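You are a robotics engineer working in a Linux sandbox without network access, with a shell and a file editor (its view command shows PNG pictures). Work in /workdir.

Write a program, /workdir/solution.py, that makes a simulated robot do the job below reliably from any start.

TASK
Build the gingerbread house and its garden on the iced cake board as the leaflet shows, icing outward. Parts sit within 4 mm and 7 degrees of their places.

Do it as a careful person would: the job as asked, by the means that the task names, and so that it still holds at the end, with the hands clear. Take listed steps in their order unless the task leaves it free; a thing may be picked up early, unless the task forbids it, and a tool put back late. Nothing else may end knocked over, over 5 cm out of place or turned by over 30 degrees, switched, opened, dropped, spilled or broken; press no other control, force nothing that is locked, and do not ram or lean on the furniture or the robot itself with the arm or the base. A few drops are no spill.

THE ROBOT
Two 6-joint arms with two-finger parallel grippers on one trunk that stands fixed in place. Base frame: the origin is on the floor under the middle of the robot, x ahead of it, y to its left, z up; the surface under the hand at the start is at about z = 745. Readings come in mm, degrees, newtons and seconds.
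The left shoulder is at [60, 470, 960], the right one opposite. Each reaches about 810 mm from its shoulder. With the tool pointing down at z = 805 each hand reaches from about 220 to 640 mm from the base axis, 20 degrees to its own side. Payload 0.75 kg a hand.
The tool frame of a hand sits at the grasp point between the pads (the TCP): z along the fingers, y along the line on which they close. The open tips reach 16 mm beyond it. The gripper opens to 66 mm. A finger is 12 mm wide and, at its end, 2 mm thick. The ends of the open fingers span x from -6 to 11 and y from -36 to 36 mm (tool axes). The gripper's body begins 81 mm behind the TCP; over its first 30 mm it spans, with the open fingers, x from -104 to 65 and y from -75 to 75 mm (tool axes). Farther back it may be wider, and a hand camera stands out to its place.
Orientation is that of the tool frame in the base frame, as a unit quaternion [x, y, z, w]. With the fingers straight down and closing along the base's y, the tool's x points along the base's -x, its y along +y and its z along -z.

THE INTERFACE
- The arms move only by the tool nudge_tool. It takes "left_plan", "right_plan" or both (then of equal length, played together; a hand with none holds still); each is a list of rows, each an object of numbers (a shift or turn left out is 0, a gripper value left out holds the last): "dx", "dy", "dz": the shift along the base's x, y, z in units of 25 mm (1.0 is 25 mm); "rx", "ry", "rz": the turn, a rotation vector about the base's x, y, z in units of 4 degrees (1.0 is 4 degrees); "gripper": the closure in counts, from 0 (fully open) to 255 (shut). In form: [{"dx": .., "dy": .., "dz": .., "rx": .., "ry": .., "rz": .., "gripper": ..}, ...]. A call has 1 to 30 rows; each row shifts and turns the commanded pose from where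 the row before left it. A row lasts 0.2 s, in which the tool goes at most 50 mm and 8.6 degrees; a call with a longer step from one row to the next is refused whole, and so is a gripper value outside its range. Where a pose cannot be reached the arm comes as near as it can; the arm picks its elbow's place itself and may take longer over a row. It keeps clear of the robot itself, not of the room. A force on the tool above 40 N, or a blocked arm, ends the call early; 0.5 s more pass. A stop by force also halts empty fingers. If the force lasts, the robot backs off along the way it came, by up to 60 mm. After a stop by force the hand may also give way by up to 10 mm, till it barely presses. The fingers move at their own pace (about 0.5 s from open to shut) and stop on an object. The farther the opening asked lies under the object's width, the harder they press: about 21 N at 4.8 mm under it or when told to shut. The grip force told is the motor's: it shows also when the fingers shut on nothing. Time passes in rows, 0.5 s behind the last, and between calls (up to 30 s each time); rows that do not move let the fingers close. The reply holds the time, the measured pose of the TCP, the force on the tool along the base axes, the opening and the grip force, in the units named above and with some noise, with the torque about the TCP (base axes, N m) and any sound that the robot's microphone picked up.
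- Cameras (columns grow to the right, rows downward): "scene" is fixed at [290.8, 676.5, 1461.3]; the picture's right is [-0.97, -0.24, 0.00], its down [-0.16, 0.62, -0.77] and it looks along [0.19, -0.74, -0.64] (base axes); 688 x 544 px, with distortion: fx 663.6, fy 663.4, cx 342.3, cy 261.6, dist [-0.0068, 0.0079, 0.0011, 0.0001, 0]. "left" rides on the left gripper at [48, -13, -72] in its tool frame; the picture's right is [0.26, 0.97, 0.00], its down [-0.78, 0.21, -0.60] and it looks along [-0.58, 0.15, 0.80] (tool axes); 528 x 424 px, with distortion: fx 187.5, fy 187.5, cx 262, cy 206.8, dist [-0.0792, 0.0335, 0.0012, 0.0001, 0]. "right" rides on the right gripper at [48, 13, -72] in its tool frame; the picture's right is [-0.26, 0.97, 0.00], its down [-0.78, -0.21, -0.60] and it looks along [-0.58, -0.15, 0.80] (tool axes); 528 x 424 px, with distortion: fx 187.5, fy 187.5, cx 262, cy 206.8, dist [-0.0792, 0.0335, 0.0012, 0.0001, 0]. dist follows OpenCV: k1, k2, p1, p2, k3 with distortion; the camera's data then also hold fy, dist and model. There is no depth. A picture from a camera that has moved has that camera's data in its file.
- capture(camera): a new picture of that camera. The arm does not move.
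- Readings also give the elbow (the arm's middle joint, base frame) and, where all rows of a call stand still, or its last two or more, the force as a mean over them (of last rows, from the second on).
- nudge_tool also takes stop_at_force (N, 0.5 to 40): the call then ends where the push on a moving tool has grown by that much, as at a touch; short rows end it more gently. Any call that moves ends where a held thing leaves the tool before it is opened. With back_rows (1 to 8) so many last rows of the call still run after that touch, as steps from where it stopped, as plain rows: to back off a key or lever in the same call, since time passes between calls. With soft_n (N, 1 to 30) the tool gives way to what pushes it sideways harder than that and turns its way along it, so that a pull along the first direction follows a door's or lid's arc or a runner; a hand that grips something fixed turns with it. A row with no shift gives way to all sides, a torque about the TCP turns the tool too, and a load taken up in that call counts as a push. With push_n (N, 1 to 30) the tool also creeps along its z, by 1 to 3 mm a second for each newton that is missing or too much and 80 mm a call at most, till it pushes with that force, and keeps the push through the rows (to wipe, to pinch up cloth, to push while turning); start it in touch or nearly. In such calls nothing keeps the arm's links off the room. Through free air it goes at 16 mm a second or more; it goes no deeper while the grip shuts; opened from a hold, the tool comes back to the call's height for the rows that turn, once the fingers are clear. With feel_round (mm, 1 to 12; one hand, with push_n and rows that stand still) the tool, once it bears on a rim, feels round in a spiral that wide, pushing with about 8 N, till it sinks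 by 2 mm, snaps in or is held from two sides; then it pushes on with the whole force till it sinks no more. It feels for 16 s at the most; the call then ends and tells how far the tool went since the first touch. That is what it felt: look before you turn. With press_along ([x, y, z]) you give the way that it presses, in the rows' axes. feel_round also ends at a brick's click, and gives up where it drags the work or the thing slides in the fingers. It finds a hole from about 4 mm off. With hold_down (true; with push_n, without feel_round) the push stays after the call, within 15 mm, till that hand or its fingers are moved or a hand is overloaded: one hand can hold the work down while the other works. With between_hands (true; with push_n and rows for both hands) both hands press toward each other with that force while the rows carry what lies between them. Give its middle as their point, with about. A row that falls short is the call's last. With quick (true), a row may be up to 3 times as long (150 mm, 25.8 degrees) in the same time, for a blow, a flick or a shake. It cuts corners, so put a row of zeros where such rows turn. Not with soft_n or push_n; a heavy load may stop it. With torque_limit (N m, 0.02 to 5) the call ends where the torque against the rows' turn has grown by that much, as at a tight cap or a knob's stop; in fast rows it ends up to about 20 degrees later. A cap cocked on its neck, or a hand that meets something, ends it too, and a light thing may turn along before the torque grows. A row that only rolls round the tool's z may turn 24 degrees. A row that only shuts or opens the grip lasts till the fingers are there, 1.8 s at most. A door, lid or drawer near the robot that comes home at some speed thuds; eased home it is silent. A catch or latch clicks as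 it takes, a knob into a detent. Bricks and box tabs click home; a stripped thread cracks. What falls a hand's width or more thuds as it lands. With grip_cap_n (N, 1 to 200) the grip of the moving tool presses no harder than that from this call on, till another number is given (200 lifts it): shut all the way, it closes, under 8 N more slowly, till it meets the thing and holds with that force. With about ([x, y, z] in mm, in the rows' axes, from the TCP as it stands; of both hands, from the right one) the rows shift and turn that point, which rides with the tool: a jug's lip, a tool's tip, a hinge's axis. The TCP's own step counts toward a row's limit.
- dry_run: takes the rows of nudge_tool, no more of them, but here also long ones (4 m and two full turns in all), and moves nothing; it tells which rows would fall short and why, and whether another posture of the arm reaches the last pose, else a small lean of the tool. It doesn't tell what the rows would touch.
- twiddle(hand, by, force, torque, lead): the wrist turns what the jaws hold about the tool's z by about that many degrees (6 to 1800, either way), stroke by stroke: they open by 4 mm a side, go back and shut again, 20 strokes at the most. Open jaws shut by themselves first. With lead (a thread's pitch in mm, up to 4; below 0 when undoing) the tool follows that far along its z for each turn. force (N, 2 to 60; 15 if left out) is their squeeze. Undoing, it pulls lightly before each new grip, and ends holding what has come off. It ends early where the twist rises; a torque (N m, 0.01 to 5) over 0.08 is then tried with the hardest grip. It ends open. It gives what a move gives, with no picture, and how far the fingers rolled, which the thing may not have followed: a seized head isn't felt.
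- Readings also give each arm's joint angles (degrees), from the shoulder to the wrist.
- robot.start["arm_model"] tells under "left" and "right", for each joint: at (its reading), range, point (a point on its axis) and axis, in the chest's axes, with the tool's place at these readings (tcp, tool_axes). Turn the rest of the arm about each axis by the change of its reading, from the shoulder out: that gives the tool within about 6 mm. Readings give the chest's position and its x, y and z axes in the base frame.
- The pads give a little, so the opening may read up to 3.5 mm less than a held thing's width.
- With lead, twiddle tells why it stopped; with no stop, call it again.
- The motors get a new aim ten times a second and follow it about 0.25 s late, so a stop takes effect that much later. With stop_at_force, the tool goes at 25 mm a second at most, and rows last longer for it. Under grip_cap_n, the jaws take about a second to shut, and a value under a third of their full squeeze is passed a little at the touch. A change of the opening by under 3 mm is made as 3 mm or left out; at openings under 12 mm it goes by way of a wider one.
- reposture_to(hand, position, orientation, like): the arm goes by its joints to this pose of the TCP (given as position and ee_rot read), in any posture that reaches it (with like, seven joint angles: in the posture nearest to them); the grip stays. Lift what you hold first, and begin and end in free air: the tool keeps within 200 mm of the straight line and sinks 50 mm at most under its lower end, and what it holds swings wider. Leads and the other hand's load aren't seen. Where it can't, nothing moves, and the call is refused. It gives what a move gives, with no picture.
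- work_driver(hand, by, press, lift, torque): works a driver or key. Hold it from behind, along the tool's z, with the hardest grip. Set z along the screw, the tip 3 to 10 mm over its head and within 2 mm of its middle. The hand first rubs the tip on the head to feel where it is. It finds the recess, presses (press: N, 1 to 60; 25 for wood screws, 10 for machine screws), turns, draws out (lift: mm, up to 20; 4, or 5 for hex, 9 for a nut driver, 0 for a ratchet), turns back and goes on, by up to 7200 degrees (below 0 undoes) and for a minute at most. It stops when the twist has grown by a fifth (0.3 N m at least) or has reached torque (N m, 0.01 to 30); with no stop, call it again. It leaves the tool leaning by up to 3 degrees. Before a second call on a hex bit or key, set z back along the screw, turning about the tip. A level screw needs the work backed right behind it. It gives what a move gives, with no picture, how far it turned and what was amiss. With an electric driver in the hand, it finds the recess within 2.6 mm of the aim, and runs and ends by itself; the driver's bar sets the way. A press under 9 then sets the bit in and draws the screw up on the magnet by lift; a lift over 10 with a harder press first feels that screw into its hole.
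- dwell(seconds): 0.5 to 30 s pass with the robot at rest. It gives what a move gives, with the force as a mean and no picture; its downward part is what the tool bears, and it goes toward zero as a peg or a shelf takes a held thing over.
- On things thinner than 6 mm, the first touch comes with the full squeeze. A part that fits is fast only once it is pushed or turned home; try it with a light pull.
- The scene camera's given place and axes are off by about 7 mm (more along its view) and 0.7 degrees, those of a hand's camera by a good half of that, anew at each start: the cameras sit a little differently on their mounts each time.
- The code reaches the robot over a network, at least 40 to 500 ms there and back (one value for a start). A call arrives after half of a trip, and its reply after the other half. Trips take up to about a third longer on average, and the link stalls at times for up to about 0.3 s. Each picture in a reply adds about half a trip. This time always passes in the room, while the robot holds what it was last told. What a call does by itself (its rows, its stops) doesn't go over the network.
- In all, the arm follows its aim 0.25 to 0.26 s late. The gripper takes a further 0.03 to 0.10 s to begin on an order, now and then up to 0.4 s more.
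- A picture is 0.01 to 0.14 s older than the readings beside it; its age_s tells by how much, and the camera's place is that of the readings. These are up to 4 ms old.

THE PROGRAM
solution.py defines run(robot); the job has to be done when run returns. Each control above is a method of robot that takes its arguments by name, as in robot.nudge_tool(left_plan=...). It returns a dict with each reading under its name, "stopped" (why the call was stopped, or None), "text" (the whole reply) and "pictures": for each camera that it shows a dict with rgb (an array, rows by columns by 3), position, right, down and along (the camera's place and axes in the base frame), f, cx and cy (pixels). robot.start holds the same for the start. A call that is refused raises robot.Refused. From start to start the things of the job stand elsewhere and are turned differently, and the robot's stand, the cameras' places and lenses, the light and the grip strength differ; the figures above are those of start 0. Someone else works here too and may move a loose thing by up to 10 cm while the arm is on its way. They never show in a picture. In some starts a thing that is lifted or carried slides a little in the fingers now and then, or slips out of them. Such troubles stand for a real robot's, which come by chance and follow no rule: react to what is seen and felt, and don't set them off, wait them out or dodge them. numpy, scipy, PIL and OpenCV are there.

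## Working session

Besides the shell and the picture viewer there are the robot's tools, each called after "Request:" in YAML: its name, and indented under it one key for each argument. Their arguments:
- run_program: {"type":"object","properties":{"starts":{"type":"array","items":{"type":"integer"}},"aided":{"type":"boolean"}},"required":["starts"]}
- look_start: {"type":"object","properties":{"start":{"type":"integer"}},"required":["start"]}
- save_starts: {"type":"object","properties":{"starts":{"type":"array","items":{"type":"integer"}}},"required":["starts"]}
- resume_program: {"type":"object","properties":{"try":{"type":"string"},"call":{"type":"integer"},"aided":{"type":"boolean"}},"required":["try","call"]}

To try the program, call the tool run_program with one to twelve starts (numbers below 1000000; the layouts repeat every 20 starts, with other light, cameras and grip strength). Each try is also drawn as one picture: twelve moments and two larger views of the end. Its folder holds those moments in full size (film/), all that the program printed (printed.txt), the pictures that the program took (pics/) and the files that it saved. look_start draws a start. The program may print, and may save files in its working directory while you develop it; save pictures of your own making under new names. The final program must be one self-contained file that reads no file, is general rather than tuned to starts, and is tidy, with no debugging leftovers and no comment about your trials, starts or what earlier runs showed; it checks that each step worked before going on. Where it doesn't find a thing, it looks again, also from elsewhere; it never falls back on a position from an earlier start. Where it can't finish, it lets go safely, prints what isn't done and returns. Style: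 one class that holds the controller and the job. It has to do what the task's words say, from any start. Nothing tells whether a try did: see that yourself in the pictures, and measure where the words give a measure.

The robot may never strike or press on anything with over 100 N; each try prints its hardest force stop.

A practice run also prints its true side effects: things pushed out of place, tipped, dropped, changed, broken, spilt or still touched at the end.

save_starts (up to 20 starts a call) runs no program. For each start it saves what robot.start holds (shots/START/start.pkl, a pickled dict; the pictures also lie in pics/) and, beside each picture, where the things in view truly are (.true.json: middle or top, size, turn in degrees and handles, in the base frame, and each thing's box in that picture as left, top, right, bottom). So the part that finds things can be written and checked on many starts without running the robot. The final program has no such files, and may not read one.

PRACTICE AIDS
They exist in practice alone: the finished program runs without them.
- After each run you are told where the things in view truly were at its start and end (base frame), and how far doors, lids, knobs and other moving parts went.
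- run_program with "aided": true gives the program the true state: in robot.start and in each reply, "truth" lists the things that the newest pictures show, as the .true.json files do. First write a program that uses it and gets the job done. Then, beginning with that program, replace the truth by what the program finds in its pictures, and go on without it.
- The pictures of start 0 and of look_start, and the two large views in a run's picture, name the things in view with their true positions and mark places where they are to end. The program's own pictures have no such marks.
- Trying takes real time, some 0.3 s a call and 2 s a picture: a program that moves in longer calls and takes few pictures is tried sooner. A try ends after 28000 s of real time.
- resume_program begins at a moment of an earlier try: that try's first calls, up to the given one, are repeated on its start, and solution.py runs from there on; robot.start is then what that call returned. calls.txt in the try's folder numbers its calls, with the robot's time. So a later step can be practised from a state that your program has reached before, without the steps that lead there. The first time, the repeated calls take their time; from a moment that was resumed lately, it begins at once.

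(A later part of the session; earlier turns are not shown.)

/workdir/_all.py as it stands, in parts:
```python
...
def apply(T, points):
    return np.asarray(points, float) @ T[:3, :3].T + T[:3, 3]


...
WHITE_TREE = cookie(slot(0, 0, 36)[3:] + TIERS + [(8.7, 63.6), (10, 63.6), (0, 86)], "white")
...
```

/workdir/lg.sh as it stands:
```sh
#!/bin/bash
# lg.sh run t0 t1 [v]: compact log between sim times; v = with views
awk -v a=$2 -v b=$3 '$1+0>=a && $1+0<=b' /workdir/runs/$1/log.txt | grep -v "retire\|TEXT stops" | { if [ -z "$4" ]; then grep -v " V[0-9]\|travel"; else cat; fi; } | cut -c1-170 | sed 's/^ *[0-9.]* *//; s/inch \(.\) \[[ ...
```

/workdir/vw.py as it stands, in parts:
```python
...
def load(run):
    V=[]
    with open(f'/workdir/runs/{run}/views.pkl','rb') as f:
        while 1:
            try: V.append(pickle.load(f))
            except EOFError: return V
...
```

```bash
cd /workdir && bash lg.sh 018_start22 1272 1351 v | cut -c1-420; echo ......; bash lg.sh 018_start22 1492 1640 v | cut -c1-330; cat > t49.py <<'E'
from vw import *
V=load(sys.argv[1]); last=None
for i,d in enumerate(V):
    t=[(tuple(np.round(x['centre']).astype(int).tolist()),round(x.get('tilt',0))) for x in d['truth'] or [] if sys.argv[2] in x['name'] and np.linalg.norm(np.array(x['centre'][:2])-eval(sys.argv[3]))<70]
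    if t and t!=last: print(i,d['call'],t,end='; '); last=t
E
python t49.py 018_start22 "green tree" "(470,-165)"
```

```text
V189 l board 390/399 0.2; roof 12/17 0.3; V190 r board 247/258 0.1; roof 8/12 0.2; V191 s board 60/61 0.1; 
FOLLOW 128/151 moved 1.1 0.8deg
S h 0.9 top 1.1 (0.6 -0.1) ang 1.2 doubt 0.6 ERR [0.7 -0.5 0.6]
#704 plan green tree [115. -20. 0.]
PLAN r@[-0. 0. 25.] tilt 6 depth 52 r@[-0. 0. 25.] tilt 6 depth 52 cost 1.1 
#704 pick green tree right
#704 travel right 16 True
V192 r green tre 30/42 0.4; tree rack 177/185 0.4; gr 5.1 n2 [-0.6 -0.2 -1.7] 0.8deg; gr 64.0 n8 [-0. 0.1 0.2] 0.1deg; 
gap r 0 -> 5.9 grip 17.9
gr 44.0 n5 [-0.3 -0.8 -0.8] 0.2deg; V193 r tree rack 170/178 1.0; white tre 54/75 1.0; V194 s tree rack 49/59 0.7; white tre 19/21 0.8; 
FOLLOW 102/116 moved 0.1 0.8deg
#726 put green tree right
#726 travel right 
V195 r board 242/248 0.3; roof 79/105 0.4; V196 s board 153/165 0.3; door gabl 20/20 0.4; roof 7/10 0.3; 
FOLLOW 90/114 moved 0.5 0.3deg
#730 watch left
#730 travel left 
V197 l board 159/160 0.7; door gabl 28/34 0.8; roof 30/36 1.0; V198 r board 249/252 0.2; roof 103/103 0.9; V199 s board 231/238 0.1; door gabl 20/20 0.1; roof 8/10 0.1; 
FOLLOW 158/179 moved 0.5 0.6deg
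S h 27.8 top 28.2 (2.7 -2.6) ang 1.0 doubt 0.7 ERR [0.4 -0.2 0.5]
gr 19.1 n3 [0. 1.1 1.1] 0.2deg; gr 1.6 n1 [-0.8 0.3 -0. ] 0.9deg; h4.7 (-0.4 -0.0); h1.1 (0.1 0.0); h0.6 (-0.7 0.4); V200 l board 130/133 0.1; door gabl 27/30 0.8; roof 31/35 0.4; V201 r board 225/231 0.2; roof 75/97 0.8; V202 s board 216/221 0.2; door gabl 20/20 0.1; roof 7/10 0.2; 
FOLLOW 110/128 moved 0.1 0.5deg
S h 0.5 top 0.6 (0.2 0.0) ang 0.3 doubt 0.7 ERR [0.7 -0.6 0.2]
gap r 16.0 -> 15.8 grip 0.1
gr 67.7 n8 [0.9 -0.8 0.5] 0.3deg; V203 l board 156/160 0.2; door gabl 26/29 0.7; roof 34/39 0.4; V204 r board 249/253 0.2; roof 98/98 0.8; V205 s board 216/220 0.1; door gabl 20/20 0.2; roof 8/10 0.2; 
FOLLOW 130/163 moved 0.2 0.6deg
S h 0.3 top 0.4 (0.1 0.2) ang 0.3 doubt 0.8 ERR [0.8 -0.6 0. ]
#759 plan white tree [-115. -20. 0.]
PLAN r@[0. 0. 45.] tilt 36 depth 30 l@[-18. 0. 10.] tilt 60 depth 14 cost 4.3 
#759 pick white tree right
#759 travel right 16 True
......
V228 l board 226/365! 0.6; door gabl 50/50 1.0; green tre 23/25 0.9; V229 r board 36/36 0.3; roof 13/61! 0.4; green tre 27/29 1.1; stick 78/112 0.7; V230 s board 93/99 0.2; roof 17/18 0.3; roof 7/10 0.3; green tre 10/16 0.1; stick 7/13 0.2; 
FOLLOW 86/102 moved 0.7 1.1deg
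S h -0.0 top -0.0 (0.6 -0.5) ang 1.7 doubt 0.7 ERR [-0.3 -0.4 -0.3]
#852 plan white tree [115. -20. 0.]
PLAN r@[14. 0. 27.] tilt 16 depth 40 r@[14. 0. 27.] tilt 16 depth 40 cost 2.2 
#852 pick white tree right
#852 travel right 16 True
V231 r white tre 32/48 0.4; tree rack 212/215 0.4; gr 5.0 n2 [-0.9 -0.5 0.1] 1.4deg; gr 54.2 n7 [-0.2 0.4 0.6] 0.2deg; 
gap r 0 -> 6.1 grip 16.0
gr 44.0 n5 [-0.2 -0.8 -0.5] 0.4deg; V232 r tree rack 167/183 0.5; V233 s tree rack 68/75 0.3; 
FOLLOW 46/112 ->5 39/89 !! moved 0.0 0.0deg
#875 put white tree right
#875 travel right 
V234 r board 118/119 0.3; roof 93/111 0.7; green tre 9/24! 0.2; stick 10/24! 0.4; V235 s board 95/99 0.3; roof 17/18 0.2; roof 8/10 0.3; green tre 16/19 0.3; stick 23/35 0.3; 
FOLLOW 27/113 ->1 33/87 !! moved 0.0 0.0deg
#880 watch left
#880 travel left 
V236 l board 102/112 0.7; roof 91/111 1.0; stick 33/53 0.3; V237 r board 118/123 0.3; roof 105/114 0.6; green tre 8/20! 0.2; stick 30/61! 0.3; V238 s board 150/153 0.3; door gabl 20/20 0.3; roof 8/10 0.3; green tre 18/20 0.3; stick 24/35 0.3; 
FOLLOW 43/161 ->1 47/105 !! moved 0.0 0.0deg
S h 93.9 top 93.9 (0.3 -1.5) ang 0.4 doubt 2.2 ERR [6.9 1.1 16.6]
#885 watch left
#885 travel left 
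V239 l board 55/58 0.3; wall 26/30 0.5; door gabl 29/30 0.5; roof 14/19 0.4; roof 15/25 0.5; green tre 31/33 0.9; stick 13/22 0.4; V240 r board 119/123 0.2; roof 94/115 0.6; green tre 9/20! 0.3; stick 20/37 0.9; V241 s board 122/128 0.0; door gabl 20/20 0.1; roof 8/10 0.1; green tre 19/21 0.1; 
FOLLOW 40/156 ->1 66/155 !! moved 0.0 0.0deg
S h 94.3 top 94.3 (0.2 -1.5) ang 0.4 doubt 2.3 ERR [6.8 1.2 16. ]
#891 watch left
#891 travel left 
V242 l roof 88/89 1.1; stick 40/69 0.3; V243 r board 121/121 0.1; roof 102/115 0.5; green tre 8/20! 0.1; stick 40/63 0.3; V244 s board 131/136 0.1; door gabl 20/20 0.4; roof 8/10 0.2; green tre 18/20 0.1; stick 15/24 0.3; 
FOLLOW 47/147 ->1 43/96 !! moved 0.0 0.0deg
S h 94.5 top 94.5 (0.2 -1.5) ang 0.4 doubt 2.4 ERR [6.8 1.2 16.2]
gr 21.5 n3 [-1.2 0.4 -1.6] 1.5deg; gr 2.0 n1 [1. 0.2 0.8] 0.2deg; h69.0 (0.0 0.4); h64.5 (-0.2 -0.1); h56.6 (0.1 0.2); h49.0 (-0.3 -0.1); h40.9 (0.6 -0.2); h37.5 (0.8 0.5); V245 l roof 90/91 0.7; stick 37/68 0.8; V246 r board 148/160 0.6; wall 11/11 0.5; door gabl 11/12 0.4; window ga 6/11 0.5; roof 85/88 0.6; green tre 4/25! 0.
FOLLOW 26/119 ->1 33/71 !! moved 0.0 0.0deg
S h 37.1 top 37.2 (0.7 0.1) ang 0.7 doubt 2.5 ERR [6. 0.2 15.8]
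h33.3 (0.1 0.6); h31.1 (-1.2 -0.5); h28.9 (-2.2 -0.9); h28.6 (-2.6 -1.1); h28.1P (-1.0 0.8); V248 l roof 85/89 0.7; stick 47/69 0.4; V249 r board 158/185 0.4; wall 13/13 0.5; door gabl 11/11 0.4; window ga 8/10 0.4; roof 57/58 0.4; green tre 1/26! 0.4; V250 s board 125/132 0.1; door gabl 19/20 0.2; roof 8/10 0.1; stick 15/22 0.2
FOLLOW 26/115 ->5 21/76 !! moved 0.0 0.0deg
S h 28.2 top 28.2 (-0.6 0.7) ang 0.4 doubt 2.6 ERR [6.4 0.4 13.9]
h33.7 (-1.3 0.3); gr 1.5 n1 [-0.5 -0.9 0.3] 0.8deg; h29.2 (0.2 0.6); h27.9 (-1.2 -0.4); h27.7P (-1.0 -0.7); V251 l roof 84/87 0.6; stick 44/70 0.8; V252 r board 157/188 0.3; wall 13/13 0.5; door gabl 9/11 0.5; roof 58/58 0.8; green tre 11/31! 0.3; V253 s board 120/130 0.1; door gabl 19/20 0.3; stick 18/25 0.3; 
FOLLOW 31/105 ->5 20/68 !! moved 0.0 0.0deg
S h 27.7 top 27.7 (-0.3 -0.2) ang 1.1 doubt 2.7 ERR [6.3 1.1 13.4]
h33.1 (-0.5 0.2); h29.7 (-0.8 -0.1); h27.4 (-1.4 0.4); h26.5 (-2.5 -0.1); h26.3P (-1.6 0.1); V254 l roof 82/86 0.5; stick 43/69 0.8; V255 r board 164/186 0.1; wall 10/11 0.5; door gabl 9/12 0.5; roof 58/58 0.7; green tre 7/29! 0.2; V256 s board 116/128 0.1; door gabl 18/20 0.3; stick 17/24 0.4; 
FOLLOW 16/90 ->5 20/68 !! moved 0.0 0.0deg
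S h 26.1 top 26.1 (-1.0 -0.1) ang 0.4 doubt 2.8 ERR [5.9 0.6 12.8]
h31.1 (-1.5 -0.3); 
195 729 [((474, -169, 822), 1)]; 197 735 [((473, -170, 821), 1)]; 200 746 [((476, -168, 794), 0)]; 234 880 [((476, -167, 794), 0)]; 245 909 [((443, -162, 766), 96)]; 248 918 [((449, -164, 780), 62)]; 251 927 [((446, -163, 782), 62)]; 254 936 [((446, -163, 781), 64)]; 257 946 [((446, -162, 779), 67)]; 260 957 [((446, -162, 776), 72)]; 263 962 [((445, -162, 776), 73)]; 266 967 [((445, -162, 774), 79)]; 269 976 [((445, -162, 779), 67)]; 272 988 [((444, -161, 780), 68)]; 275 998 [((443, -162, 778), 70)]; 278 1008 [((441, -162, 776), 76)]; 281 1019 [((440, -162, 775), 78)]; 284 1031 [((438, -161, 766), 95)]; 293 1056 [((437, -161, 766), 95)]; 296 1065 [((436, -161, 766), 94)]; 299 1077 [((435, -161, 766), 95)]; 302 1088 [((435, -162, 766), 95)]; 305 1103 [((434, -161, 766), 95)]; 308 1127 [((429, -161, 762), 90)]; 338 1237 [((430, -161, 762), 90)]; 341 1245 [((430, -160, 762), 90)]; 353 1289 [((430, -160, 763), 90)]; 356 1298 [((430, -160, 762), 90)]; 359 1307 [((430, -159, 763), 90)]; 362 1319 [((430, -159, 762), 90)]; 365 1327 [((430, -159, 763), 90)]; 377 1362 [((430, -159, 762), 90)]; 419 1520 [((430, -158, 762), 90)]; 440 1588 [((431, -158, 762), 90)]; 443 1596 [((431, -157, 762), 90)]; 475 1719 [((431, -157, 763), 90)]; 478 1728 [((431, -157, 762), 90)]; 510 1836 [((431, -156, 763), 90)]; 519 1870 [((430, -155, 763), 90)]; 522 1884 [((429, -156, 762), 90)]; 525 1898 [((429, -156, 763), 90)]; 528 1910 [((429, -156, 762), 90)]; 531 1920 [((429, -155, 763), 90)]; 534 1934 [((429, -155, 762), 90)]; 537 1942 [((427, -155, 762), 90)]; 543 1967 [((427, -156, 762), 90)]; 546 1975 [((426, -155, 762), 90)]; 549 1984 [((425, -155, 762), 90)]; 564 2037 [((424, -156, 762), 90)]; 593 2128 [((424, -155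, 763), 90)]; 596 2133 [((424, -155, 762), 90)]; 632 2207 [((424, -155, 763), 90)]; 635 2217 [((421, -155, 762), 90)]; 638 2226 [((422, -155, 763), 90)]; 641 2237 [((421, -155, 763), 90)]; 644 2262 [((423, -153, 762), 90)]; 652 2293 [((426, -151, 763), 90)]; 658 2311 [((426, -150, 763), 90)]; 661 2323 [((426, -151, 762), 90)]; 667 2345 [((427, -150, 762), 90)]; 670 2354 [((428, -149, 763), 90)]; 673 2364 [((428, -149, 763), 89)]; 676 2374 [((427, -149, 762), 90)]; 679 2385 [((429, -148, 763), 89)]; 682 2397 [((429, -147, 762), 90)]; 685 2406 [((428, -148, 762), 90)]; 688 2417 [((429, -148, 763), 90)]; 691 2427 [((430, -147, 763), 90)]; 694 2437 [((430, -147, 762), 90)]; 
```

```bash
cd /workdir && cat vw.py | head -50; python vw.py 018_start22 "@white tree2" 232 233 236 238 239 242 2>&1 | tail -3; python - <<'E'
from vw import *
V=load('018_start22')
for i in (231,232,236,239):
    d=V[i]; print(i,[ (x['name'][:9],x['centre'],x['yaw'],x.get('tilt')) for x in d['truth'] if 'white' in x['name']], [apply(T,WHITE_TREE.box.mean(0)) for n,T in d['bodies'] if n=='white tree'])
E
```

```text
"usage: vw.py run idx... -> v/o.png with belief overlays"
from dev import *
FORMS={'board':BOARD,'leaflet':LEAFLET,**{n:f for n,(f,_) in HOLDERS.items()},**{n:k.form for n,k in KINDS.items()}}
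def load(run):
    V=[]
    with open(f'/workdir/runs/{run}/views.pkl','rb') as f:
        while 1:
            try: V.append(pickle.load(f))
            except EOFError: return V
def toview(d):
    rgb=cv2.imdecode(d['jpg'],1).astype('float32'); return Record(rgb=rgb,tones=tone(cv2.GaussianBlur(rgb,(0,0),.7)),maps={},K=d['K'],dist=d['dist'],T=d['T'],cam=d['cam'])
def scene_of(d):
    b=new_belief(); B=[new_frame(b,T,six(0,0),name=n,form=FORMS[n],colour=KINDS[n].colour if n in KINDS else 'icing' if n=='board' else 'wood') for n,T in d['bodies']]
    S=[solid(x.form,x.T,x.colour,x) for x in B]
    for h,(T,gap,q) in d['arms'].items(): S+=hand_solids(h,T,gap)+arm_solids(h,q)
    return B,S
def overlay(d,focus=None,size=130,s=3):
    v=toview(d); B,S=scene_of(d); im=cv2.resize(v.rgb[...,::-1].astype('uint8'),None,fx=s,fy=s,interpolation=cv2.INTER_CUBIC)
    for b in B:
        if b.name=='leaflet': continue
        e=visible_edges(v,b,S)
        if len(e.uv)<3: continue
        measure_edges(v,e,2.5); good=(e.merit>.2)&(np.abs(misses(v,e)[0])<1.3)
        for u,g in zip(e.uv,good): cv2.circle(im,tuple(map(int,(u+.5)*s)),1,(255,255,0) if g else (255,0,255),-1)
    if focus:
        c=[b for b in B if b.name.startswith(focus.rstrip('12'))][-1 if focus[-1]=='2' else 0]; u=project(v,apply(c.T,c.form.middle))[0]
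        x,y=[int(np.clip(u[k]-size,0,v.rgb.shape[1-k]-2*size)*s) for k in(0,1)]; im=im[y:y+2*size*s,x:x+2*size*s]
    return im
if __name__=='__main__':
    ims=[]; cache={}; run=None; focus=None; size=100; cols=3
    for a in sys.argv[1:]:
        if '_start' in a: run=a; V=load(a)
        elif a[0]=='@': focus=a[1:] or None
        elif a[0]=='s': size=int(a[1:])
        elif a[0]=='c': cols=int(a[1:])
        else: im=overlay(V[int(a)],focus,size); im=cv2.resize(im,None,fx=1500/cols/im.shape[1],fy=1500/cols/im.shape[1],interpolation=cv2.INTER_AREA); cv2.putText(im,a,(5,20),0,.6,(0,255,255),2); ims.append(im)
    mont(ims,'/workdir/v/o.png',cols)
231 [('white tre', [512.0, 58.0, 802.0], -9.0, 0), ('white tre', [511.0, -289.0, 796.0], -89.0, 0)] [array([511.17,  57.98, 801.74]), array([ 509.76, -289.08,  796.02])]
232 [('white tre', [512.0, 58.0, 802.0], -9.0, 0), ('white tre', [510.0, -283.0, 825.0], -88.0, 34)] [array([511.16,  57.98, 801.73]), array([ 509.46, -290.31,  840.82])]
236 [('white tre', [512.0, 58.0, 802.0], -9.0, 0), ('white tre', [482.0, -167.0, 879.0], 171.0, 34)] [array([511.22,  58.25, 801.64]), array([ 474.48, -166.55,  895.67])]
239 [('white tre', [512.0, 58.0, 802.0], -9.0, 0), ('white tre', [482.0, -167.0, 880.0], 171.0, 34)] [array([511.65,  58.04, 801.66]), array([ 474.52, -166.49,  896.16])]
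```

View /workdir/v/o.png

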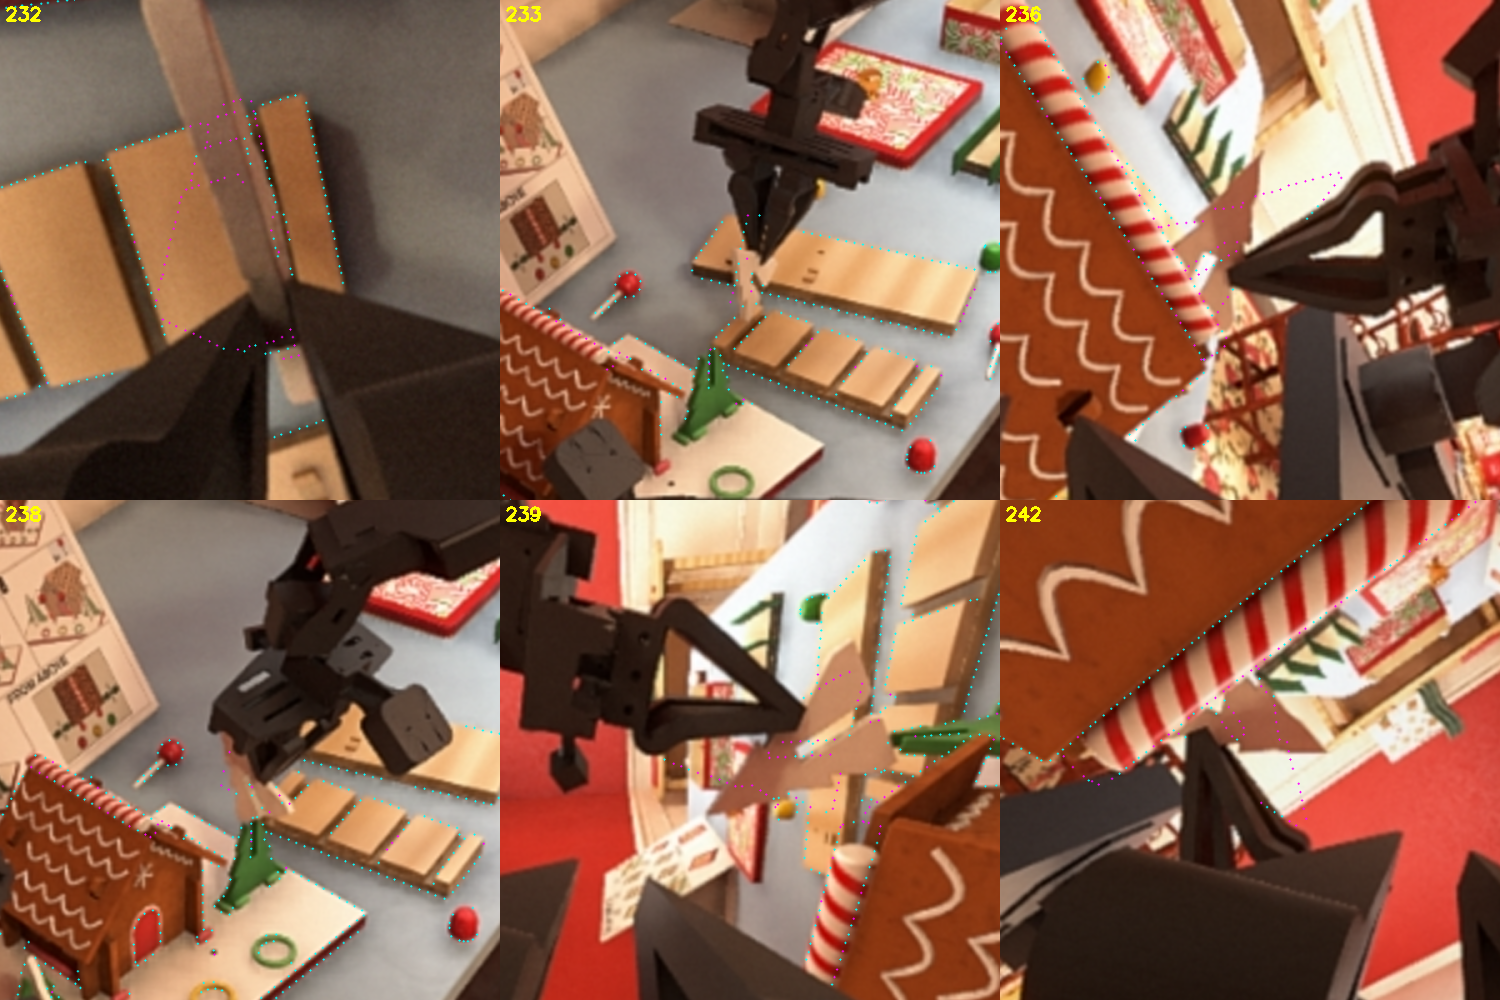

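```bash
cd /workdir
bash lg.sh 018_start21 700 830 | cut -c1-250; echo; for s in 20 21 22 24 25 26 28 30 31 34 36 39; do echo -n "$s: n=$(grep -c FOLLOW runs/018_start$s/log.txt) notfound=$(grep FOLLOW runs/018_start$s/log.txt | grep -c '!!') big: "; grep FOLLOW runs/018_start$s/log.txt | awk '{m=$(NF-1); a=$NF+0; if(m>3.5||a>6) printf "%d:%s/%s ",$1,m,$NF}'; echo; done
```

```text
gap l 16.0 -> 15.9 grip 0.1
gl 56.3 n7 [-0.2 0.1 -0.3] 0.5deg; 
FOLLOW 249/264 moved 0.7 0.3deg
S h -0.6 top -0.3 (1.5 0.2) ang 0.3 doubt 0.5 ERR [-0.1 0.2 0.1]
#519 rack_pose panel rack
#519 fetch panel rack [499.9 361.3 745.5]
#519 slide panel rack [499.9 361.3 745.5]
gap l 20.0 -> 18.9 grip 0.0
gl 8.0 n2 [0.5 0.3 -0.3] 0.2deg; gl 27.7 n4 [0.6 -0.1 0.5] 0.1deg; il [0.1 0.1 0.4]; 
gap l 0 -> 12.6 grip 22.7
gl 25.1 n4 [3.5 -1.4 1.6] 0.7deg; il [3.2 -1.8 1.6]; 
gap l 20.0 -> 19.8 grip 0.1
gl 30.0 n4 [-0.2 0. -0.7] 0.1deg; gl 25.0 n3 [-0.2 -0.1 0. ] 0.6deg; 
#550 plan roof [-73.9 32. 59.1]
PLAN l@[5. 0. 81.] tilt 10 depth 27 r@[-59. 0. 83.] tilt 78 depth 14 cost 5.8 
#550 pick roof left
gl 6.8 n2 [-0.4 0.9 1.1] 0.3deg; gl 41.8 n5 [-0.4 -0. 0.2] 0.4deg; 
gap l 0 -> 6.0 grip 17.1
STOPPED stopped (left hand): the held thing left the tool; the commanded pose is now the measured one
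TEXT stopped (left hand): the held thing left the tool; the commanded pose is now the measured one
SETBACK0 the left arm was stopped: stopped (left hand): the held thing left the tool; the commanded pose is now the measured one
PRINT Setback: the left arm was stopped: stopped (left hand): the held thing left the tool; the commanded pose is now the measured one.
#567 plan roof [-73.9 32. 59.1]
PLAN l@[0. 0. 72.] tilt 8 depth 36 r@[-59. 0. 70.] tilt 79 depth 13 cost 5.5 
#567 pick roof left
gap l 16.0 -> 15.9 grip 0.0
gl 7.1 n2 [0.6 -0.2 -0.3] 0.2deg; gl 49.6 n6 [-0. -0.2 1.3] 0.2deg; 
gap l 0 -> 6.0 grip 17.2
gl 44.0 n5 [-0.7 -0.4 -1.9] 0.2deg; 
FOLLOW 90/148 ->2 136/149 moved 3.2 1.3deg
#589 hand_over roof right
FOLLOW 123/146 moved 0.8 0.5deg
#595 watch right
FOLLOW 234/260 moved 2.3 0.8deg

20: n=100 notfound=0 big: 390:4.2/2.8deg 505:4.6/0.6deg 908:10.3/4.1deg 938:5.8/3.9deg 
21: n=135 notfound=6 big: 932:3.7/2.1deg 1554:6.0/0.8deg 1850:3.7/5.3deg 
22: n=231 notfound=29 big: 233:15.9/15.7deg 342:8.1/1.9deg 678:9.9/2.1deg 694:11.5/3.2deg 858:3.6/0.8deg 993:4.1/1.2deg 1801:17.8/3.2deg 1908:14.3/2.4deg 1943:7.0/13.6deg 1961:3.7/4.4deg 2272:5.4/0.9deg 2368:7.9/0.9deg 2376:5.5/1.2deg 2607:8.5/0.6deg 2615:9.1/2.9deg 2739:7.9/1.4deg 2769:5.7/7.3deg 2862:6.1/1.8deg 2891:6.7/0.7deg 3112:5.4/1.3deg 3127:5.6/6.9deg 3211:14.4/2.7deg 3232:19.3/15.7deg 3350:16.9/1.4deg 3355:9.0/0.6deg 3387:8.5/0.8deg 3400:15.1/2.4deg 3431:25.5/2.3deg 
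24: n=150 notfound=3 big: 1295:7.7/0.0deg 1306:8.6/0.4deg 1329:4.4/0.4deg 1979:3.8/1.7deg 1990:3.8/18.0deg 2121:0.3/6.4deg 
25: n=195 notfound=14 big: 651:12.9/0.3deg 860:4.6/0.5deg 1101:6.2/0.8deg 1126:6.8/2.5deg 1267:5.9/1.3deg 1289:6.7/1.5deg 1385:5.7/4.6deg 1396:5.3/2.2deg 1406:5.0/2.4deg 1587:4.6/1.1deg 1605:13.5/4.9deg 1627:11.2/7.7deg 1646:1.0/10.8deg 1678:21.9/1.3deg 1686:9.6/2.6deg 1729:0.5/6.8deg 1746:28.1/1.3deg 1918:28.0/1.6deg 1988:23.2/7.9deg 1996:6.8/1.0deg 2076:26.7/0.7deg 2708:4.8/5.9deg 2714:7.4/4.7deg 
26: n=109 notfound=0 big: 658:3.9/1.1deg 713:8.4/7.0deg 722:7.5/2.9deg 735:12.2/3.3deg 748:5.0/3.7deg 984:3.8/0.3deg 1011:6.6/1.5deg 
28: n=122 notfound=0 big: 1025:6.6/1.4deg 1322:3.6/1.4deg 1499:3.9/0.9deg 1517:4.9/0.9deg 1616:4.0/2.4deg 1780:4.1/0.7deg 
30: n=134 notfound=0 big: 201:5.7/2.5deg 265:5.6/8.1deg 646:9.1/0.6deg 1260:5.0/0.9deg 1343:4.7/1.2deg 2286:3.8/1.1deg 2327:6.9/2.0deg 2387:4.0/1.5deg 2480:1.5/7.3deg 
31: n=117 notfound=0 big: 166:4.3/2.6deg 585:5.0/1.4deg 1226:6.3/1.3deg 1248:8.9/1.4deg 
34: n=110 notfound=1 big: 382:4.7/5.7deg 486:4.1/0.8deg 506:4.3/0.8deg 698:4.3/1.3deg 714:3.9/1.8deg 766:5.9/1.0deg 1739:4.7/0.8deg 
36: n=119 notfound=0 big: 247:5.5/1.1deg 759:4.4/0.3deg 777:4.6/0.3deg 844:5.7/1.8deg 857:6.0/2.1deg 985:3.8/0.7deg 1009:5.9/1.7deg 1219:4.0/2.4deg 1820:3.9/7.8deg 1838:3.8/1.9deg 1906:5.0/2.0deg 
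39: n=129 notfound=0 big: 189:4.0/2.7deg 301:5.4/2.7deg 887:4.3/0.8deg 891:4.3/0.4deg 962:4.5/1.2deg 1543:4.4/5.4deg 1582:4.9/2.3deg 1824:3.9/3.3deg 
```

```bash
cd /workdir && cat sl.py; grep -H "FOLLOW.*!!" runs/018_start*/log.txt | grep -v start22 | sed 's/runs.018_start//; s/.log.txt//; s/  */ /g; s/moved.*//' | tr '\n' ';'
```

```text
"held part: belief minus truth over time"
from vw import *
import re
for run in sorted(glob.glob(f'runs/{sys.argv[1]}_start*'),key=lambda s:int(re.search(r'start(\d+)',s)[1])):
    V=load(run[5:]); out=[]; prev={}
    for i,d in enumerate(V):
        for h,(T,gap,q) in d['arms'].items():
            for k,(n,P) in enumerate(d['bodies']):
                if n in KINDS and gap<KINDS[n].width+1 and distance(KINDS[n].form,apply(inv(P)@T,PINCH)[None])[0]<0:
                    c=apply(P,KINDS[n].form.middle); t=[x for x in d['truth'] if n.split()[-1][:4] in x['name'] and np.linalg.norm(c-x['centre'])<40]
                    if not t: continue
                    t=min(t,key=lambda x:np.linalg.norm(c-x['centre'])); e=np.array(t['centre'])-c
                    if np.linalg.norm(e)>6.5 and (n not in prev or np.linalg.norm(e-prev[n])>4): out.append('V%d %s %s tilt%s'%(i,n,e.round(),t.get('tilt')))
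                    prev[n]=e
    print(run[9:],'; '.join(out))
21: 346.0 FOLLOW 16/33 !! ;21:1487.2 FOLLOW 17/35 !! ;21:1574.6 FOLLOW 18/42 !! ;21:1608.9 FOLLOW 2/32 !! ;21:1616.2 FOLLOW 8/57 !! ;21:1625.5 FOLLOW 9/56 ->1 12/49 !! ;24:2250.6 FOLLOW 10/57 ->1 17/55 !! ;24:2264.9 FOLLOW 12/64 ->1 21/53 !! ;24:2273.1 FOLLOW 15/38 !! ;25:1638.2 FOLLOW 44/89 !! ;25:1671.1 FOLLOW 6/82 ->1 23/80 !! ;25:1782.2 FOLLOW 32/65 !! ;25:1785.6 FOLLOW 33/73 !! ;25:1792.3 FOLLOW 51/110 !! ;25:1877.0 FOLLOW 24/57 !! ;25:1888.2 FOLLOW 33/86 ->1 38/82 !! ;25:2037.2 FOLLOW 31/69 !! ;25:2048.2 FOLLOW 40/100 !! ;25:2125.9 FOLLOW 26/73 !! ;25:2138.3 FOLLOW 44/97 !! ;25:2203.1 FOLLOW 7/73 ->1 23/66 !! ;25:2211.1 FOLLOW 9/54 ->1 19/49 !! ;25:2217.2 FOLLOW 9/50 ->1 25/54 !! ;34:1618.7 FOLLOW 20/40 !! ;
```

```bash
cd /workdir && wc -l src/* && ls runs | tail -30
```

```text
   136 src/a_geom.py
   246 src/b_shapes.py
   146 src/bb_parts.py
    53 src/bc_robot.py
    57 src/c_vision.py
   137 src/cc_belief.py
   199 src/d_fit.py
    94 src/e_find.py
   299 src/f_plan.py
   105 src/fb_route.py
   473 src/g_robot.py
   547 src/h_job.py
  2492 total
015_start5
015_start8
016_start0
016_start3
016_start6
016_start9
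017_start0
017_start1
017_start12
017_start13
017_start16
017_start18
017_start19
017_start2
017_start3
017_start6
017_start7
017_start9
018_start20
018_start21
018_start22
018_start24
018_start25
018_start26
018_start28
018_start30
018_start31
018_start34
018_start36
018_start39
```

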